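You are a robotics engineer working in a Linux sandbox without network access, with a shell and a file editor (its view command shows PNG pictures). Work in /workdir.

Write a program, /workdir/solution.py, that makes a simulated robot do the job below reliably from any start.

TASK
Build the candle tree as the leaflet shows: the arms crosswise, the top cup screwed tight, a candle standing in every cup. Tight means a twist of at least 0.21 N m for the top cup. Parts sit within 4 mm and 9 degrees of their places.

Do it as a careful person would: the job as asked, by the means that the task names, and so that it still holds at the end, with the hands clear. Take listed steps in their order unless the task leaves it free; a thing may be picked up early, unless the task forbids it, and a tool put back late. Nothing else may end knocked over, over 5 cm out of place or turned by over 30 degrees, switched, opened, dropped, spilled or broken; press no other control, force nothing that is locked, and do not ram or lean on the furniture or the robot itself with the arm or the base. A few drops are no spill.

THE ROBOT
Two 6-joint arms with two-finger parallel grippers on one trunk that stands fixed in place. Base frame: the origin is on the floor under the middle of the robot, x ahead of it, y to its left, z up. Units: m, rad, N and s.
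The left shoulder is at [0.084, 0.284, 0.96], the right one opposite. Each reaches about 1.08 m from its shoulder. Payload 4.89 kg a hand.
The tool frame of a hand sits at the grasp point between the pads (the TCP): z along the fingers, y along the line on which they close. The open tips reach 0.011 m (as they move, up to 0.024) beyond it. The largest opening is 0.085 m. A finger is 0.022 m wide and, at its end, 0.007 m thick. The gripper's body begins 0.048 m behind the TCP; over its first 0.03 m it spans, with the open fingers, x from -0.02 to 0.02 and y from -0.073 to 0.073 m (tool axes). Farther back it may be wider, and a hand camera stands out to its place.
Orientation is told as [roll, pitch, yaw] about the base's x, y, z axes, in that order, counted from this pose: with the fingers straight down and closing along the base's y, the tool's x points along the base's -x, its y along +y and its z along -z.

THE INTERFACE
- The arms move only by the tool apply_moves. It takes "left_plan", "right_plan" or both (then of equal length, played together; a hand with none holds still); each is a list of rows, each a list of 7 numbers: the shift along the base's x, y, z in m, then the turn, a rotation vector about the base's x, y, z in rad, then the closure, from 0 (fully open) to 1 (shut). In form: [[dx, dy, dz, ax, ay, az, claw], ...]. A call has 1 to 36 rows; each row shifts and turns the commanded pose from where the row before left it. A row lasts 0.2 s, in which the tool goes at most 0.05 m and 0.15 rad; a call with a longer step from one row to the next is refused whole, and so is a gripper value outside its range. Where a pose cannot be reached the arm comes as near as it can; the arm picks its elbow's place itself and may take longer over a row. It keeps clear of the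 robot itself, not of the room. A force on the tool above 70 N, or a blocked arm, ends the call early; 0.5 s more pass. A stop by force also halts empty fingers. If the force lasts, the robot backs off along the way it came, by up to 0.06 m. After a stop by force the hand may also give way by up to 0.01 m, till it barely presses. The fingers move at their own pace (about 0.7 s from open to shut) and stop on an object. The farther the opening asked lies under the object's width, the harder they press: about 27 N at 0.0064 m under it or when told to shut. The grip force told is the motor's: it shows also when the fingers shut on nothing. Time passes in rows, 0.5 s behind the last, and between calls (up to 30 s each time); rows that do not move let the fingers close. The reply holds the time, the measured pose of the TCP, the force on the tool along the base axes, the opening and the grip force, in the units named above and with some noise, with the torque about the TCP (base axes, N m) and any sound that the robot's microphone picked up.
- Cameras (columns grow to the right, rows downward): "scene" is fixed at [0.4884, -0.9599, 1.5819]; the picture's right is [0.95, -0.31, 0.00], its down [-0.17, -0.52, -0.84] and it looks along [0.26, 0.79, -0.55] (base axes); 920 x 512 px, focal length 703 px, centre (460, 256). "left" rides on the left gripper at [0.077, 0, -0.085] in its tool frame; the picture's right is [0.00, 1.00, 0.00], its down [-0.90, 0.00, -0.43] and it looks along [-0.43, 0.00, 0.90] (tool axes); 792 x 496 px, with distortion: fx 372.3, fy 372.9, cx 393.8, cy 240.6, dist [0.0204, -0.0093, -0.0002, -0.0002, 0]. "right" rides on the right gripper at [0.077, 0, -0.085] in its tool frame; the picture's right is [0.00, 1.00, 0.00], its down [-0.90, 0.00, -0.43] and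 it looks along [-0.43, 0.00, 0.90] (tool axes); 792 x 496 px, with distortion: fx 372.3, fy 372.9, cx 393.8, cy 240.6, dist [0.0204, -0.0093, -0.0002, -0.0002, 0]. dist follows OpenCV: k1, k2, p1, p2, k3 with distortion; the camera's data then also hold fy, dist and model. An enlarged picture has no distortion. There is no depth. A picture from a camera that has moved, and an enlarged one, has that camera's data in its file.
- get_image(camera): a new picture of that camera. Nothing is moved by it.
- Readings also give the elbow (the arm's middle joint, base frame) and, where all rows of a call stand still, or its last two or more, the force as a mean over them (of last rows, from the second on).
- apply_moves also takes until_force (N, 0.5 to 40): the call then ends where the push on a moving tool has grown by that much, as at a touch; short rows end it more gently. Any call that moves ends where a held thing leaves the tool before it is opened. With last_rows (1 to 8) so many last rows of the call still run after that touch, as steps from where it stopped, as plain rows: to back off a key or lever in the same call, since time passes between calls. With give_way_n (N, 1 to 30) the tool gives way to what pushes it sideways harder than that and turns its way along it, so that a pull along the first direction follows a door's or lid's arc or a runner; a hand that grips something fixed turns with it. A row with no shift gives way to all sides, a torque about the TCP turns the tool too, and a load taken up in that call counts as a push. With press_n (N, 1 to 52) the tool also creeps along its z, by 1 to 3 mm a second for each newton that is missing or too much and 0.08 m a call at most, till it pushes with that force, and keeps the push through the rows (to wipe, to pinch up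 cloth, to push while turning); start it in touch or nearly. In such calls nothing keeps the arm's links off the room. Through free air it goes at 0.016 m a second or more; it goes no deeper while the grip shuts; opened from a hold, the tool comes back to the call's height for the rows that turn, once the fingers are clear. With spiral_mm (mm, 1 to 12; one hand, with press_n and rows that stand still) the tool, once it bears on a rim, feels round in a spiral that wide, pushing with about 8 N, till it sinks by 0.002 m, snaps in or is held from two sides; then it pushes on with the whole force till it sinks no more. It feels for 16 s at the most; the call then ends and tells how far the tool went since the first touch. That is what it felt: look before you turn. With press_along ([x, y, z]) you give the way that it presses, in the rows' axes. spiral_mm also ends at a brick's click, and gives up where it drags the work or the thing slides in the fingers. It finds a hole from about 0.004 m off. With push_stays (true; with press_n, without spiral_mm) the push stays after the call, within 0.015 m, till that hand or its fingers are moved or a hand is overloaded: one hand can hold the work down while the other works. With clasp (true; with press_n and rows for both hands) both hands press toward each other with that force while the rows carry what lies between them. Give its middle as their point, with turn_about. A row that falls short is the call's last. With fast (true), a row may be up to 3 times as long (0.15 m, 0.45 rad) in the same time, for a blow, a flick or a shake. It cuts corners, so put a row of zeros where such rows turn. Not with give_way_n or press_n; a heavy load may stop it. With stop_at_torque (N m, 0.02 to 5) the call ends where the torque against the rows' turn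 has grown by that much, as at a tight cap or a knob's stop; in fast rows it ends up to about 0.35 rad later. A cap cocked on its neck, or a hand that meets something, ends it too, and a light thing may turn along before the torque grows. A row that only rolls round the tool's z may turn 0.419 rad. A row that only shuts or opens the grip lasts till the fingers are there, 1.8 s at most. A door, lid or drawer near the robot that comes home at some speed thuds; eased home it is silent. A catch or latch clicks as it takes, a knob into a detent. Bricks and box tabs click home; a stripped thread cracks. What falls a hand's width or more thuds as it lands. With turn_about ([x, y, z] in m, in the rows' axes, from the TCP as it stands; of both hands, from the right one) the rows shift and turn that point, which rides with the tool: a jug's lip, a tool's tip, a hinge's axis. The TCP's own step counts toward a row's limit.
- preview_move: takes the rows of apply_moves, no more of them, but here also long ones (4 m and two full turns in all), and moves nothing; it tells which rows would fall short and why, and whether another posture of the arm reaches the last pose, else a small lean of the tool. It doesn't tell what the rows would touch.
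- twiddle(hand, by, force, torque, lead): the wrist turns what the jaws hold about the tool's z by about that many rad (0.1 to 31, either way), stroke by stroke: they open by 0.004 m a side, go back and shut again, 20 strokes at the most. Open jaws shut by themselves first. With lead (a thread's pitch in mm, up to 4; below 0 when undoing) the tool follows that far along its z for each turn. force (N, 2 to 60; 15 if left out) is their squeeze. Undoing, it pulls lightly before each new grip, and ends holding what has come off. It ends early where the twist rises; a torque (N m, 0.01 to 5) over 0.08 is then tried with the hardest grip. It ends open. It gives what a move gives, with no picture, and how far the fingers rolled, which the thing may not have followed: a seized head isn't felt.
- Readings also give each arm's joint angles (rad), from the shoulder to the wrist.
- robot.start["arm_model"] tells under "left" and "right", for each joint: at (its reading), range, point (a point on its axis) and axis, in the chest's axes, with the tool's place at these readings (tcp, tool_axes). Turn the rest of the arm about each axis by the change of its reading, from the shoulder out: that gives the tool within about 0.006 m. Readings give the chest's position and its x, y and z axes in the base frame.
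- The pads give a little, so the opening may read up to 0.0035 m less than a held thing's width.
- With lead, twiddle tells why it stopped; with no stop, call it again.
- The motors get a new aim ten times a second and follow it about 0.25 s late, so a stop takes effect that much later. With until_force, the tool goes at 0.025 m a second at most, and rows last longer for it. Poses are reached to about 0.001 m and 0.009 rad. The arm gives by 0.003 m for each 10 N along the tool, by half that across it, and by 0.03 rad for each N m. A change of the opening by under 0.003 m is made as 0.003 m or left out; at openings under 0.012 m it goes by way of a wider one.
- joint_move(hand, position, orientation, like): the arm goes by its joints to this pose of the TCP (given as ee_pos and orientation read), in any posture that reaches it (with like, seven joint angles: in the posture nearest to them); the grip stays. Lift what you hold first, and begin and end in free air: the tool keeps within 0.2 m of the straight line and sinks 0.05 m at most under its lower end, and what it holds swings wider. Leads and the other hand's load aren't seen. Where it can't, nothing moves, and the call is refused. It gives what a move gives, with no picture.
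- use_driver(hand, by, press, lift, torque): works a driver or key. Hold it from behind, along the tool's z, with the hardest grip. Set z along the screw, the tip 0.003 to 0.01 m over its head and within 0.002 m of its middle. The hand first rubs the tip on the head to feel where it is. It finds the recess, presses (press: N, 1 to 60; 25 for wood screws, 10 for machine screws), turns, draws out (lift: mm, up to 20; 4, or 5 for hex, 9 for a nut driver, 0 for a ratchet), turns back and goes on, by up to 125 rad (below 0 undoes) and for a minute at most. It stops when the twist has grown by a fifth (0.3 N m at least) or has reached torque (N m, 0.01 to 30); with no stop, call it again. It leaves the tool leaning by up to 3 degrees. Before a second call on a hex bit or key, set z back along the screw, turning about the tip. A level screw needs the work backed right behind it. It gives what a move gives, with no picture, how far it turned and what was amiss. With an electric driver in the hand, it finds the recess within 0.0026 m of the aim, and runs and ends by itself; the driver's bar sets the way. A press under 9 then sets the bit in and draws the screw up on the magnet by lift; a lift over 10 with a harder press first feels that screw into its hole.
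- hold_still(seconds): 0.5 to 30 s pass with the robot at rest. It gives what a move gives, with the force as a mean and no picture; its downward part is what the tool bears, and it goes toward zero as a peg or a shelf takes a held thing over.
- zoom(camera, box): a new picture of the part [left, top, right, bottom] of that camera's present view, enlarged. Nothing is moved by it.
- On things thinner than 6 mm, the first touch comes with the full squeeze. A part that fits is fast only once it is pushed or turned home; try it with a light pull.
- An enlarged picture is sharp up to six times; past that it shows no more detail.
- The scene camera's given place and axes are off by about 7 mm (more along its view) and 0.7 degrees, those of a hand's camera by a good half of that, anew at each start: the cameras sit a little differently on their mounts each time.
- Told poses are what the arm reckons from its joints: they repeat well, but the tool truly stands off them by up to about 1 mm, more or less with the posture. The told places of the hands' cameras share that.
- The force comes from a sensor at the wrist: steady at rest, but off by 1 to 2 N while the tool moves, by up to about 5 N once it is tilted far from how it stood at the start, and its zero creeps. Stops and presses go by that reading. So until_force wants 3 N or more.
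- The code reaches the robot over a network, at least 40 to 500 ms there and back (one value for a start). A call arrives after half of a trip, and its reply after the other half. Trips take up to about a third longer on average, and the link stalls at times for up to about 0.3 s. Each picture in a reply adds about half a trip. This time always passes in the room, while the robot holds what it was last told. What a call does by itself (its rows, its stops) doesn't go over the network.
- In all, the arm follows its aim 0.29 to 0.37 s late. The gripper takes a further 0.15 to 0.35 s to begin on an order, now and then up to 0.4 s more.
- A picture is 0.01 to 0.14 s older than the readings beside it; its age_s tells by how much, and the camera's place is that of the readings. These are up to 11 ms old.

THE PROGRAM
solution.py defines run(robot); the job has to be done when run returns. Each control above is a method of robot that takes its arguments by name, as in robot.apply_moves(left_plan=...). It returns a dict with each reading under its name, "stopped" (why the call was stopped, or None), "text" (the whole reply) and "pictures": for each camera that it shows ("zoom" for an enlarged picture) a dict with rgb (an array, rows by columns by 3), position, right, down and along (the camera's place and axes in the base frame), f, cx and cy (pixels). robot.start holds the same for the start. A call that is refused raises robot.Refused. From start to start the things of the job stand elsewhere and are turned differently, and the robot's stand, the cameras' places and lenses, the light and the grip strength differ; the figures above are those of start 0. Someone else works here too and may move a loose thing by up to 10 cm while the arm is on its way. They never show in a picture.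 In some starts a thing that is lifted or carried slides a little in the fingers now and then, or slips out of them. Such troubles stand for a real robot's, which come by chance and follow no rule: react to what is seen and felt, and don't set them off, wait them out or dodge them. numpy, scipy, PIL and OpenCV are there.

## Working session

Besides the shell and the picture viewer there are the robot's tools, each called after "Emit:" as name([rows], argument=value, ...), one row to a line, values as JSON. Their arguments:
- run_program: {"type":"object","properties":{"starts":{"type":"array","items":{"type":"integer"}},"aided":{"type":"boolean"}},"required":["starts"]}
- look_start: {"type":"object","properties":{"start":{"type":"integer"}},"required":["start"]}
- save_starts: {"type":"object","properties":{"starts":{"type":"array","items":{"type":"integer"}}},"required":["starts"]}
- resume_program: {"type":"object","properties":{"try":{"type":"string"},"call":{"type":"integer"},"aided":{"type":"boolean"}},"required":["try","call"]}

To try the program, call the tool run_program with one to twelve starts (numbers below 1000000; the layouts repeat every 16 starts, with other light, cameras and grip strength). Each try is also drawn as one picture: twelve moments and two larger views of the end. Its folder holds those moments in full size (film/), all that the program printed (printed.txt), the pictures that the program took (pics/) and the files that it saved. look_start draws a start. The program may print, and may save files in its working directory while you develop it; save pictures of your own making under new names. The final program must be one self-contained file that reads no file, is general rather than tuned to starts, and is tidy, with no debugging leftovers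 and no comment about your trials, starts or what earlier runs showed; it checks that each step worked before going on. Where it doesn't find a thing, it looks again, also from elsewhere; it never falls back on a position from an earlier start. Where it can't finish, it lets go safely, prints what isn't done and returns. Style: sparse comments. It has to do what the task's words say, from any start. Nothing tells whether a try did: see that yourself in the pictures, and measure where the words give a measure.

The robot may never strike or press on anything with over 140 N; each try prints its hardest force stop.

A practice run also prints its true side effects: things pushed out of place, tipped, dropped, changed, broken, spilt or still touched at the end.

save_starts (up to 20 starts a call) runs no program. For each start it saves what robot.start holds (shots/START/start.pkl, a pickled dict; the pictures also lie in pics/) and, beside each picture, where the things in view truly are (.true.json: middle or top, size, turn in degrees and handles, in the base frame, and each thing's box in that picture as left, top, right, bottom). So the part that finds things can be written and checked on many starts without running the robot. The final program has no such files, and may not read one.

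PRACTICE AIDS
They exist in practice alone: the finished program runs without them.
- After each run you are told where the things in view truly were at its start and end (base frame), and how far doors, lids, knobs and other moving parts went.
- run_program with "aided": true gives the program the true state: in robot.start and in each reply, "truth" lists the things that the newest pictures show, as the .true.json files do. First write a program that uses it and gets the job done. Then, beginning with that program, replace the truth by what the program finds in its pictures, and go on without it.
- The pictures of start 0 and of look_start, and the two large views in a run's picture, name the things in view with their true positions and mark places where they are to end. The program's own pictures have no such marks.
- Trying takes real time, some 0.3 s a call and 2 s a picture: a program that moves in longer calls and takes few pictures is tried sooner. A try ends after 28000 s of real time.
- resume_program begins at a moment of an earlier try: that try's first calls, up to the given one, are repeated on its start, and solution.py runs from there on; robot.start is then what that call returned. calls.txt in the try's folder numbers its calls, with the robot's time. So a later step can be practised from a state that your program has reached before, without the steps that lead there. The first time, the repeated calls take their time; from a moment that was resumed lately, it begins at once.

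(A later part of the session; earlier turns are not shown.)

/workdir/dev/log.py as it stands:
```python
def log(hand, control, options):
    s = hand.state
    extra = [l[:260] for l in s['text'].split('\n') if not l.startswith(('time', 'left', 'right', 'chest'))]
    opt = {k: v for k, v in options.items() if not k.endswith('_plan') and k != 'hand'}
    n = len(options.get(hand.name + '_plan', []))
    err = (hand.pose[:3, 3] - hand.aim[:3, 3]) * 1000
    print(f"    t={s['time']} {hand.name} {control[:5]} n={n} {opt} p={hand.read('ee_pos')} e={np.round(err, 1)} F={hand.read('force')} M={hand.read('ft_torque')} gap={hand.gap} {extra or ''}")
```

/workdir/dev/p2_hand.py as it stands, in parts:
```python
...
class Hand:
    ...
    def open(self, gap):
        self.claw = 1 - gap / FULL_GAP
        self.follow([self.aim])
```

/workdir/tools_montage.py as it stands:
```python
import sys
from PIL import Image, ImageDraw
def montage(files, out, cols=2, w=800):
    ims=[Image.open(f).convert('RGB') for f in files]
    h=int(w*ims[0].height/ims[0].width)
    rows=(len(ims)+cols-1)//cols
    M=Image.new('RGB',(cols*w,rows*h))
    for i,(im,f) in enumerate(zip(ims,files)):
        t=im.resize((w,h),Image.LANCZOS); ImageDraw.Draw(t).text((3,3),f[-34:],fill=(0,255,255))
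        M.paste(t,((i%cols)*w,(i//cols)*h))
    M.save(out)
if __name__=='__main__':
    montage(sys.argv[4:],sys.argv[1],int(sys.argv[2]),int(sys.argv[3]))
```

View /tmp/m.png

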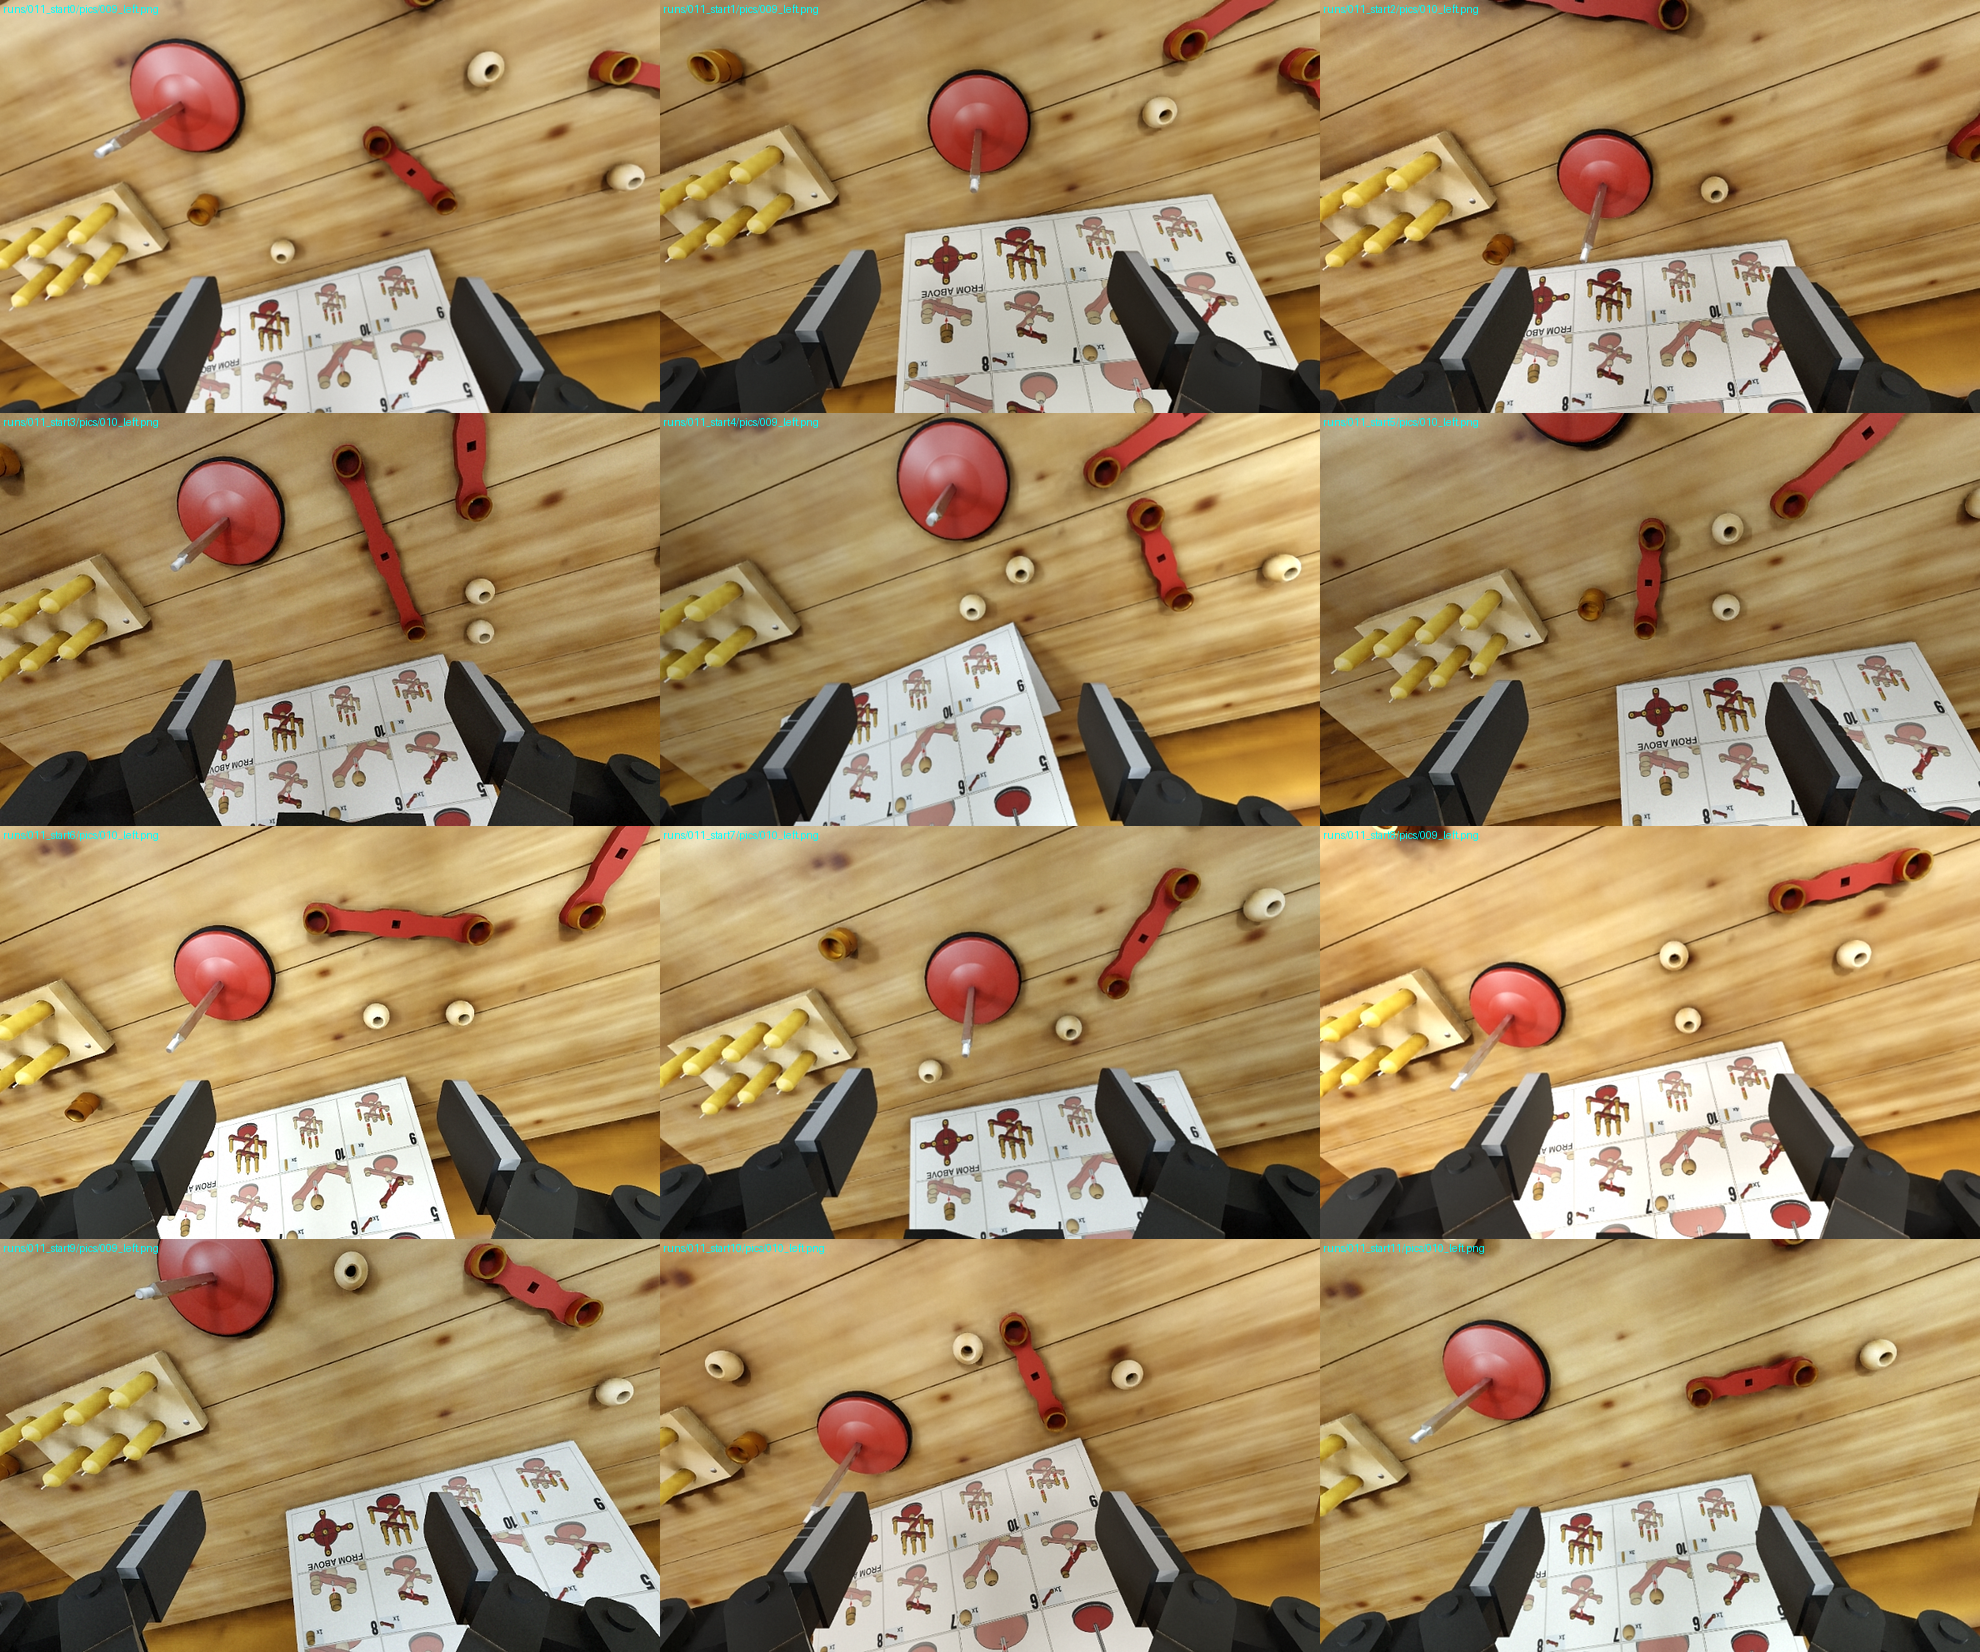

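```bash
cd /workdir && cat > dev/load.py <<'E'
import glob, json, os, pickle, sys
import numpy as np, cv2
def pic(path):
    d = json.load(open(path[:-4] + '.json'))
    d['rgb'] = cv2.imread(path)[..., ::-1].copy()
    return d
def truth(s):
    out = {}
    fs = glob.glob(f'/workdir/shots/{s % 16}/pics/*.true.json')
    for f in fs:
        j = json.load(open(f))
        for t in (j if isinstance(j, list) else j.get('things', j)):
            out[t['name'], tuple(t['centre'])] = t
    return list(out.values())
E
head -c 400 shots/0/pics/*scene.true.json; python3 - <<'E'
import sys; sys.path.insert(0,'/workdir/dev')
from load import *
for s in range(16):
    print(s,[(t['centre'][:2],t['yaw']) for t in truth(s) if 'foot' in t['name']], len(truth(s)))
rows=[]
for s,i in ((0,3),(5,3),(8,3),(9,3)):
    f=sorted(glob.glob(f'/workdir/runs/011_start{s}/pics/*_left.png'))[i]
    im=cv2.GaussianBlur(pic(f)['rgb'].astype(np.float32),(0,0),1.0)
    L=np.log(im+10)
    r=L[...,0]-L[...,1]; b=L[...,1]-L[...,2]; l=L[...,2]
    m=[np.median(a[:300]) for a in (r,b,l)]; print(np.round(m,2))
    rows.append(np.hstack([np.clip(128+(a-mm)*k,0,255) for a,mm,k in zip((r,b,l),m,(300,200,150))]))
cv2.imwrite('/tmp/m.png',cv2.resize(np.vstack(rows),None,fx=0.75,fy=0.75,interpolation=cv2.INTER_AREA).astype(np.uint8))
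E
```

```text
{"time_s": 0.0, "things": [{"name": "candle tree foot", "centre": [0.77, 0.025, 0.822], "size": [0.12, 0.12, 0.165], "yaw": 0.0, "tilt": 0, "foot_top_z": [0.74, 0.905], "box": [411, 258, 475, 353]}, {"name": "birch bead", "centre": [0.996, 0.038, 0.754], "size": [0.033, 0.031, 0.028], "yaw": -60.0, "tilt": 0, "foot_top_z": [0.74, 0.768], "box": [542, 291, 559, 308]}, {"name": "long arm", "centre":0 [([0.77, 0.025], 0.0)] 15
1 [([0.854, 0.148], 157.0)] 15
2 [([0.897, 0.088], -61.0)] 15
3 [([0.792, 0.063], 72.0)] 15
4 [([0.784, 0.156], 13.0)] 15
5 [([0.685, 0.149], 59.0)] 15
6 [([0.843, 0.033], -169.0)] 15
7 [([0.888, 0.131], -98.0)] 15
8 [([0.866, -0.029], -26.0)] 15
9 [([0.736, 0.09], 96.0)] 15
10 [([0.892, -0.02], -126.0)] 15
11 [([0.798, -0.007], 58.0)] 15
12 [([0.896, 0.02], -22.0)] 15
13 [([0.647, -0.141], -135.0)] 15
14 [([0.716, 0.101], 30.0)] 15
15 [([0.813, 0.12], 112.0)] 15
[0.18 0.37 4.74]
[0.17 0.38 4.54]
[0.2  0.41 4.83]
[0.15 0.35 4.67]
```

View /tmp/m.png

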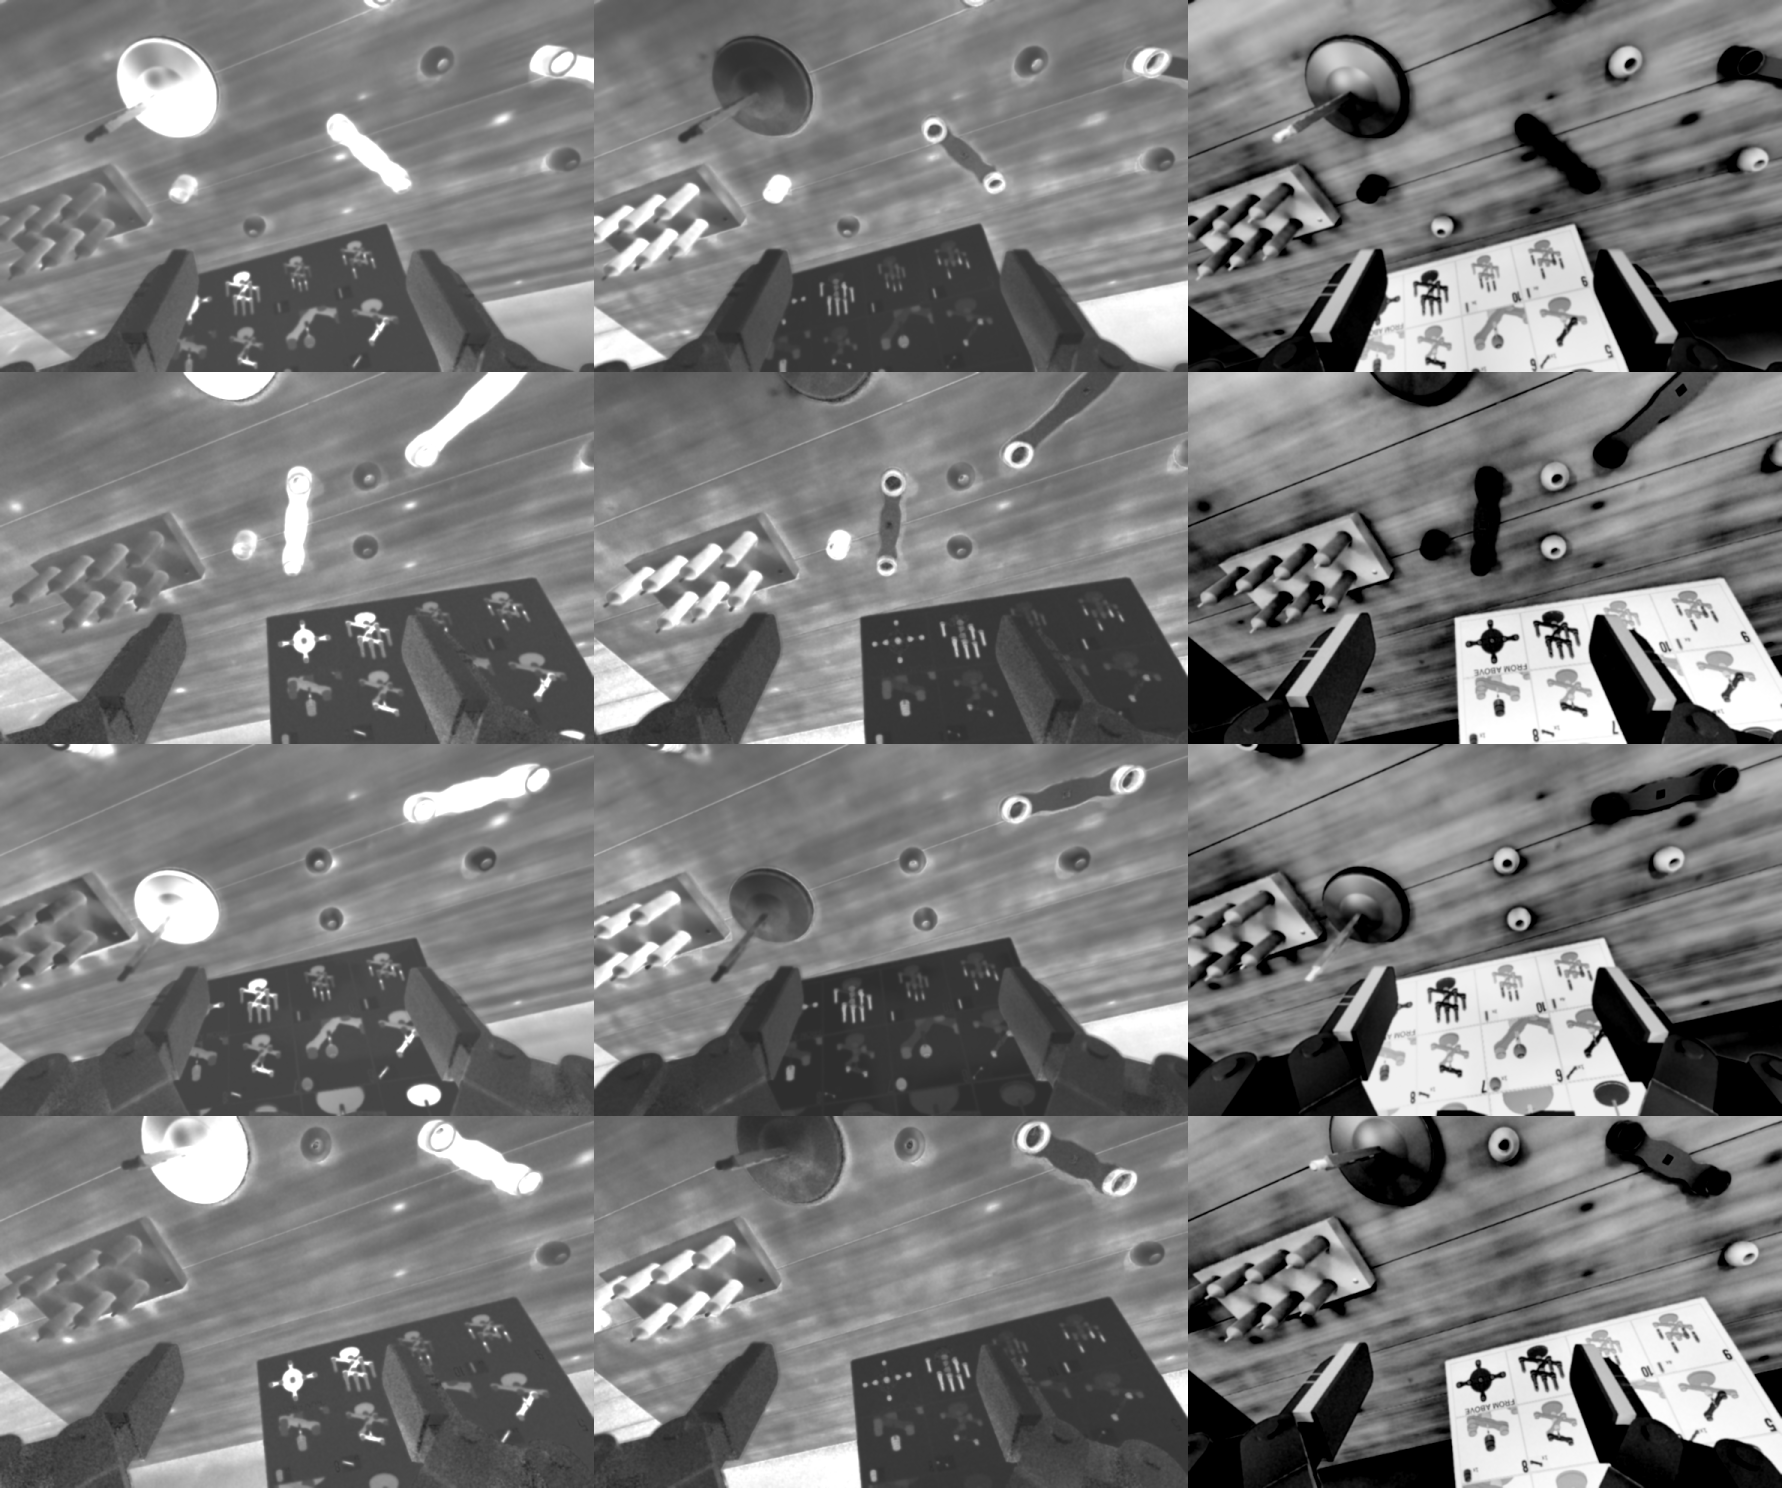

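```bash
cd /workdir && ls runs/008_start14/pics/*.png | xargs -n1 basename | tr '\n' ' '; ls runs/003_start0/pics/*.png | xargs -n1 basename | tr '\n' ' '; python3 - <<'E'
import glob,os
f=sorted(glob.glob('runs/008_start14/pics/*_left.png'))
print(len(f))
g=sorted(glob.glob('runs/008_start14/pics/*_right.png'))
os.system('python3 tools_montage.py /tmp/m.png 3 660 '+' '.join([f[i] for i in (2,3,4,5,6,7,11,12,13)]+g[3:6]))
E
```

```text
000_left.png 000_right.png 000_scene.png 003_scene.png 004_left.png 005_right.png 008_left.png 013_left.png 016_left.png 021_left.png 026_left.png 029_left.png 034_left.png 039_left.png 042_left.png 047_left.png 053_left.png 055_left.png 061_left.png 066_left.png 068_left.png 074_left.png 079_left.png 081_left.png 087_scene.png 088_left.png 089_right.png 091_right.png 096_right.png 098_right.png 101_scene.png 102_left.png 103_right.png 105_scene.png 106_left.png 107_right.png 109_scene.png 110_left.png 111_right.png 113_scene.png 114_left.png 115_right.png 000_left.png 000_right.png 000_scene.png 004_zoom.png 006_left.png 007_zoom.png 008_left.png 009_zoom.png 010_scene.png 011_zoom.png 014_left.png 015_zoom.png 016_scene.png 017_zoom.png 019_scene.png 020_zoom.png 022_scene.png 023_zoom.png 026_left.png 027_zoom.png 030_left.png 031_zoom.png 036_right.png 037_zoom.png 043_right.png 044_zoom.png 047_right.png 048_zoom.png 049_scene.png 050_zoom.png 25
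```

View /tmp/m.png

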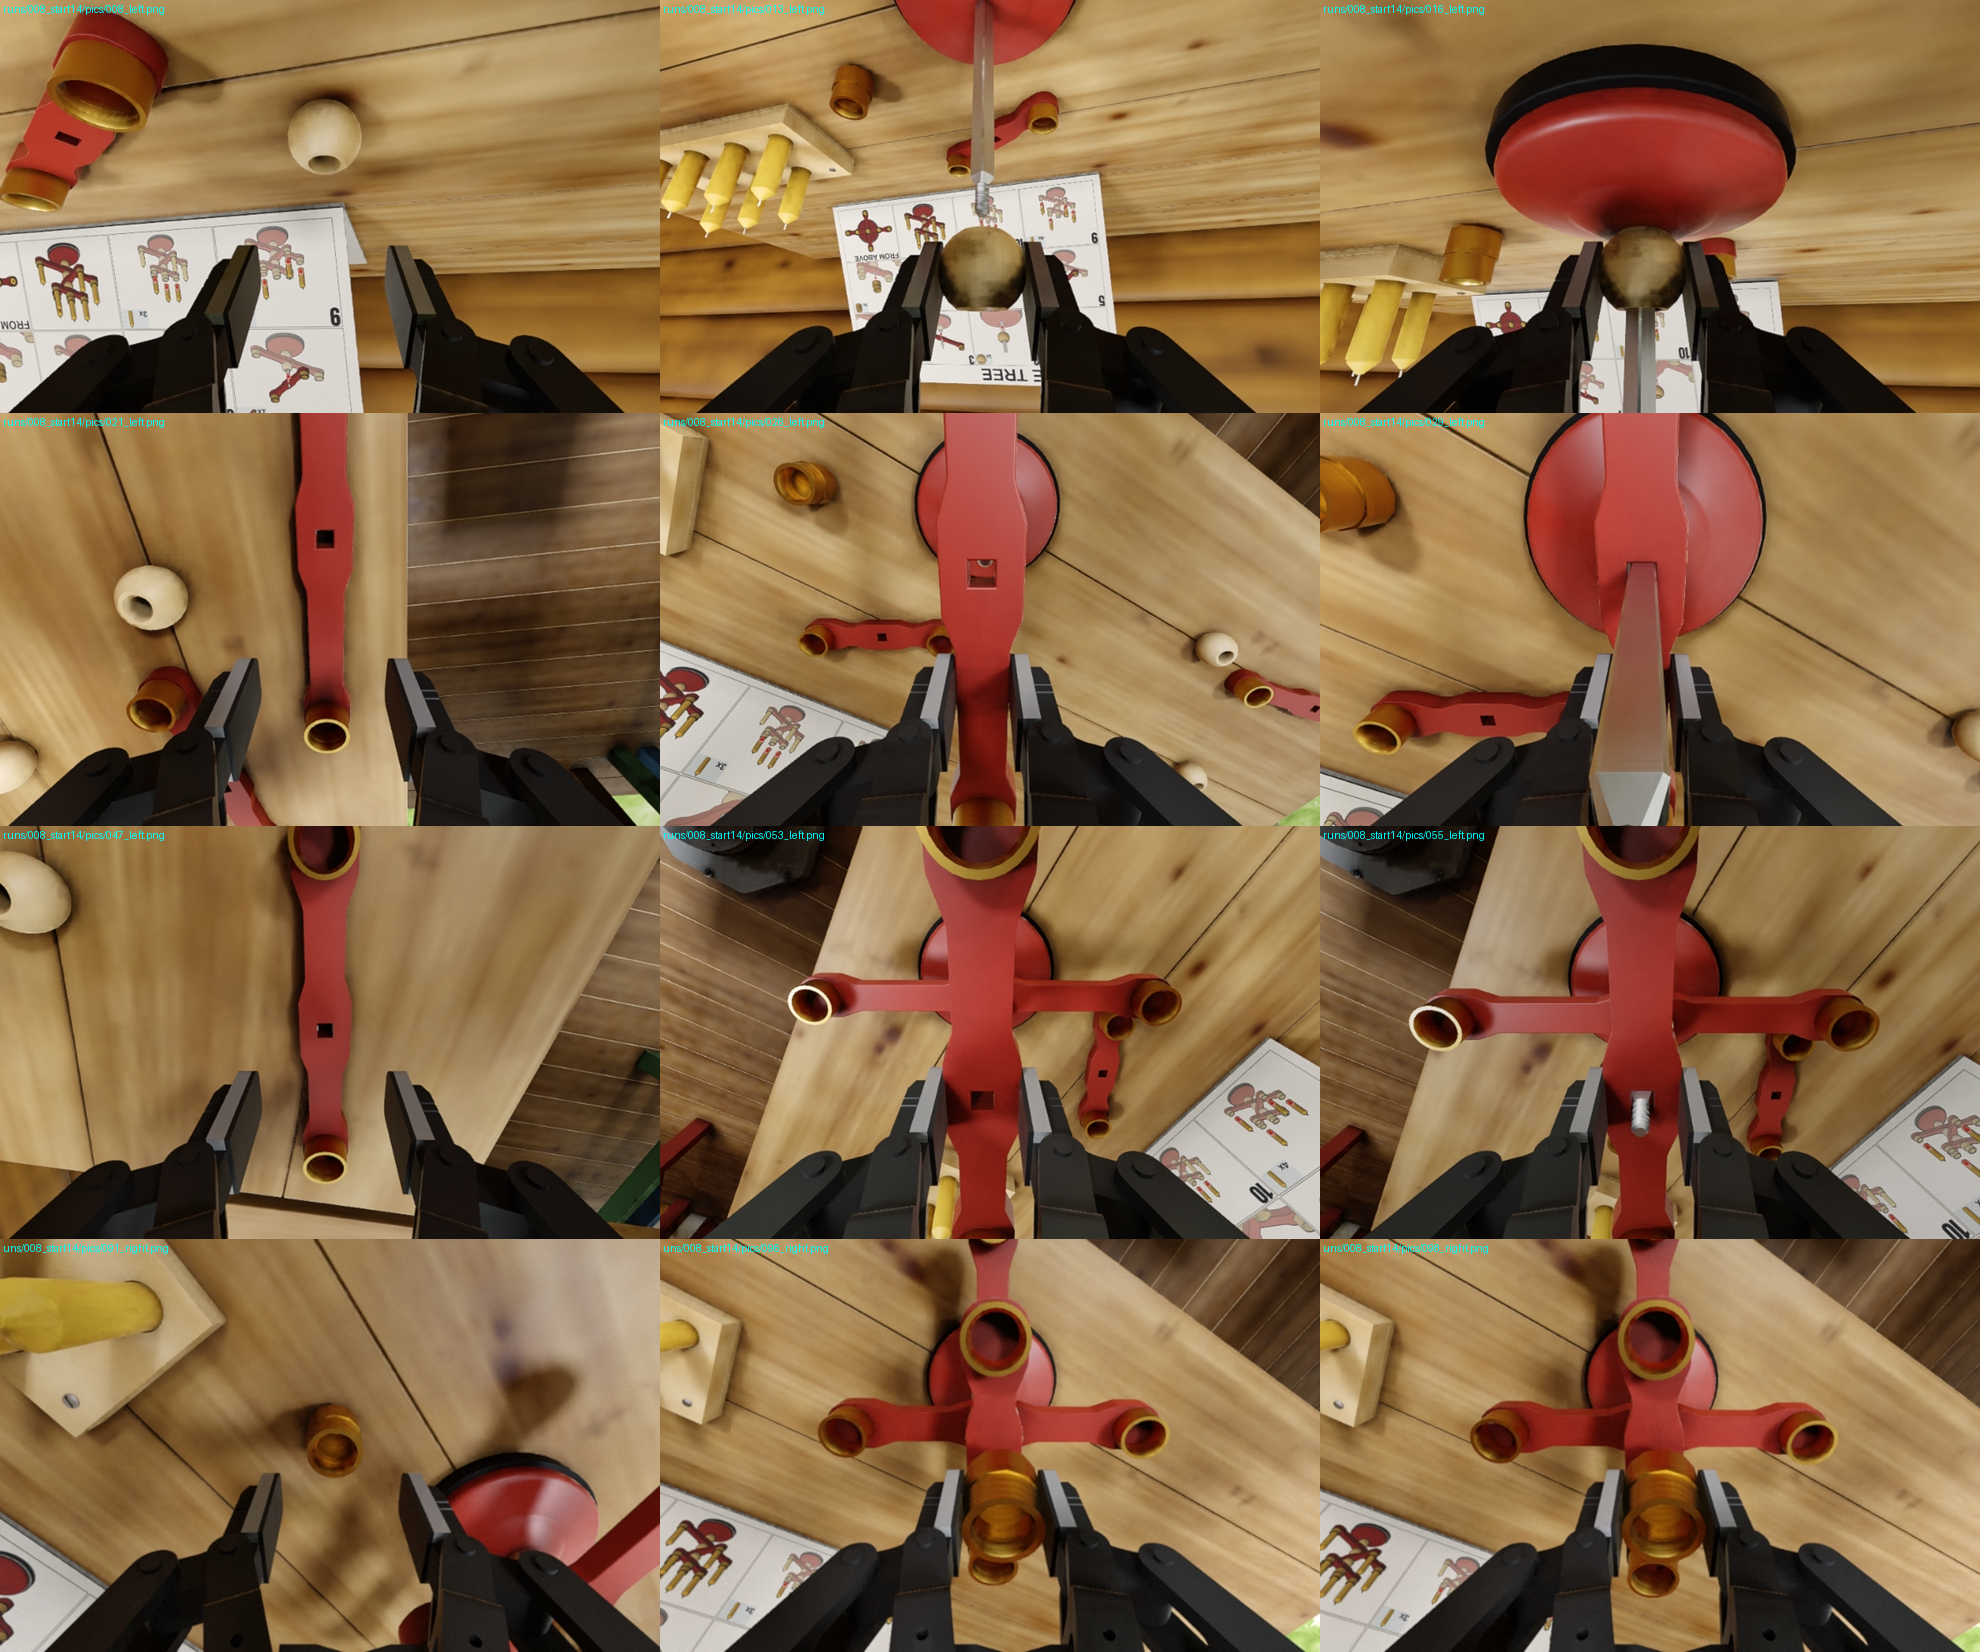

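```bash
cd /workdir && python3 tools_montage.py /tmp/m.png 3 640 runs/003_start0/pics/{004,007,009,011,015,027,031,037,044}_zoom.png
```

```text
(no output)
```

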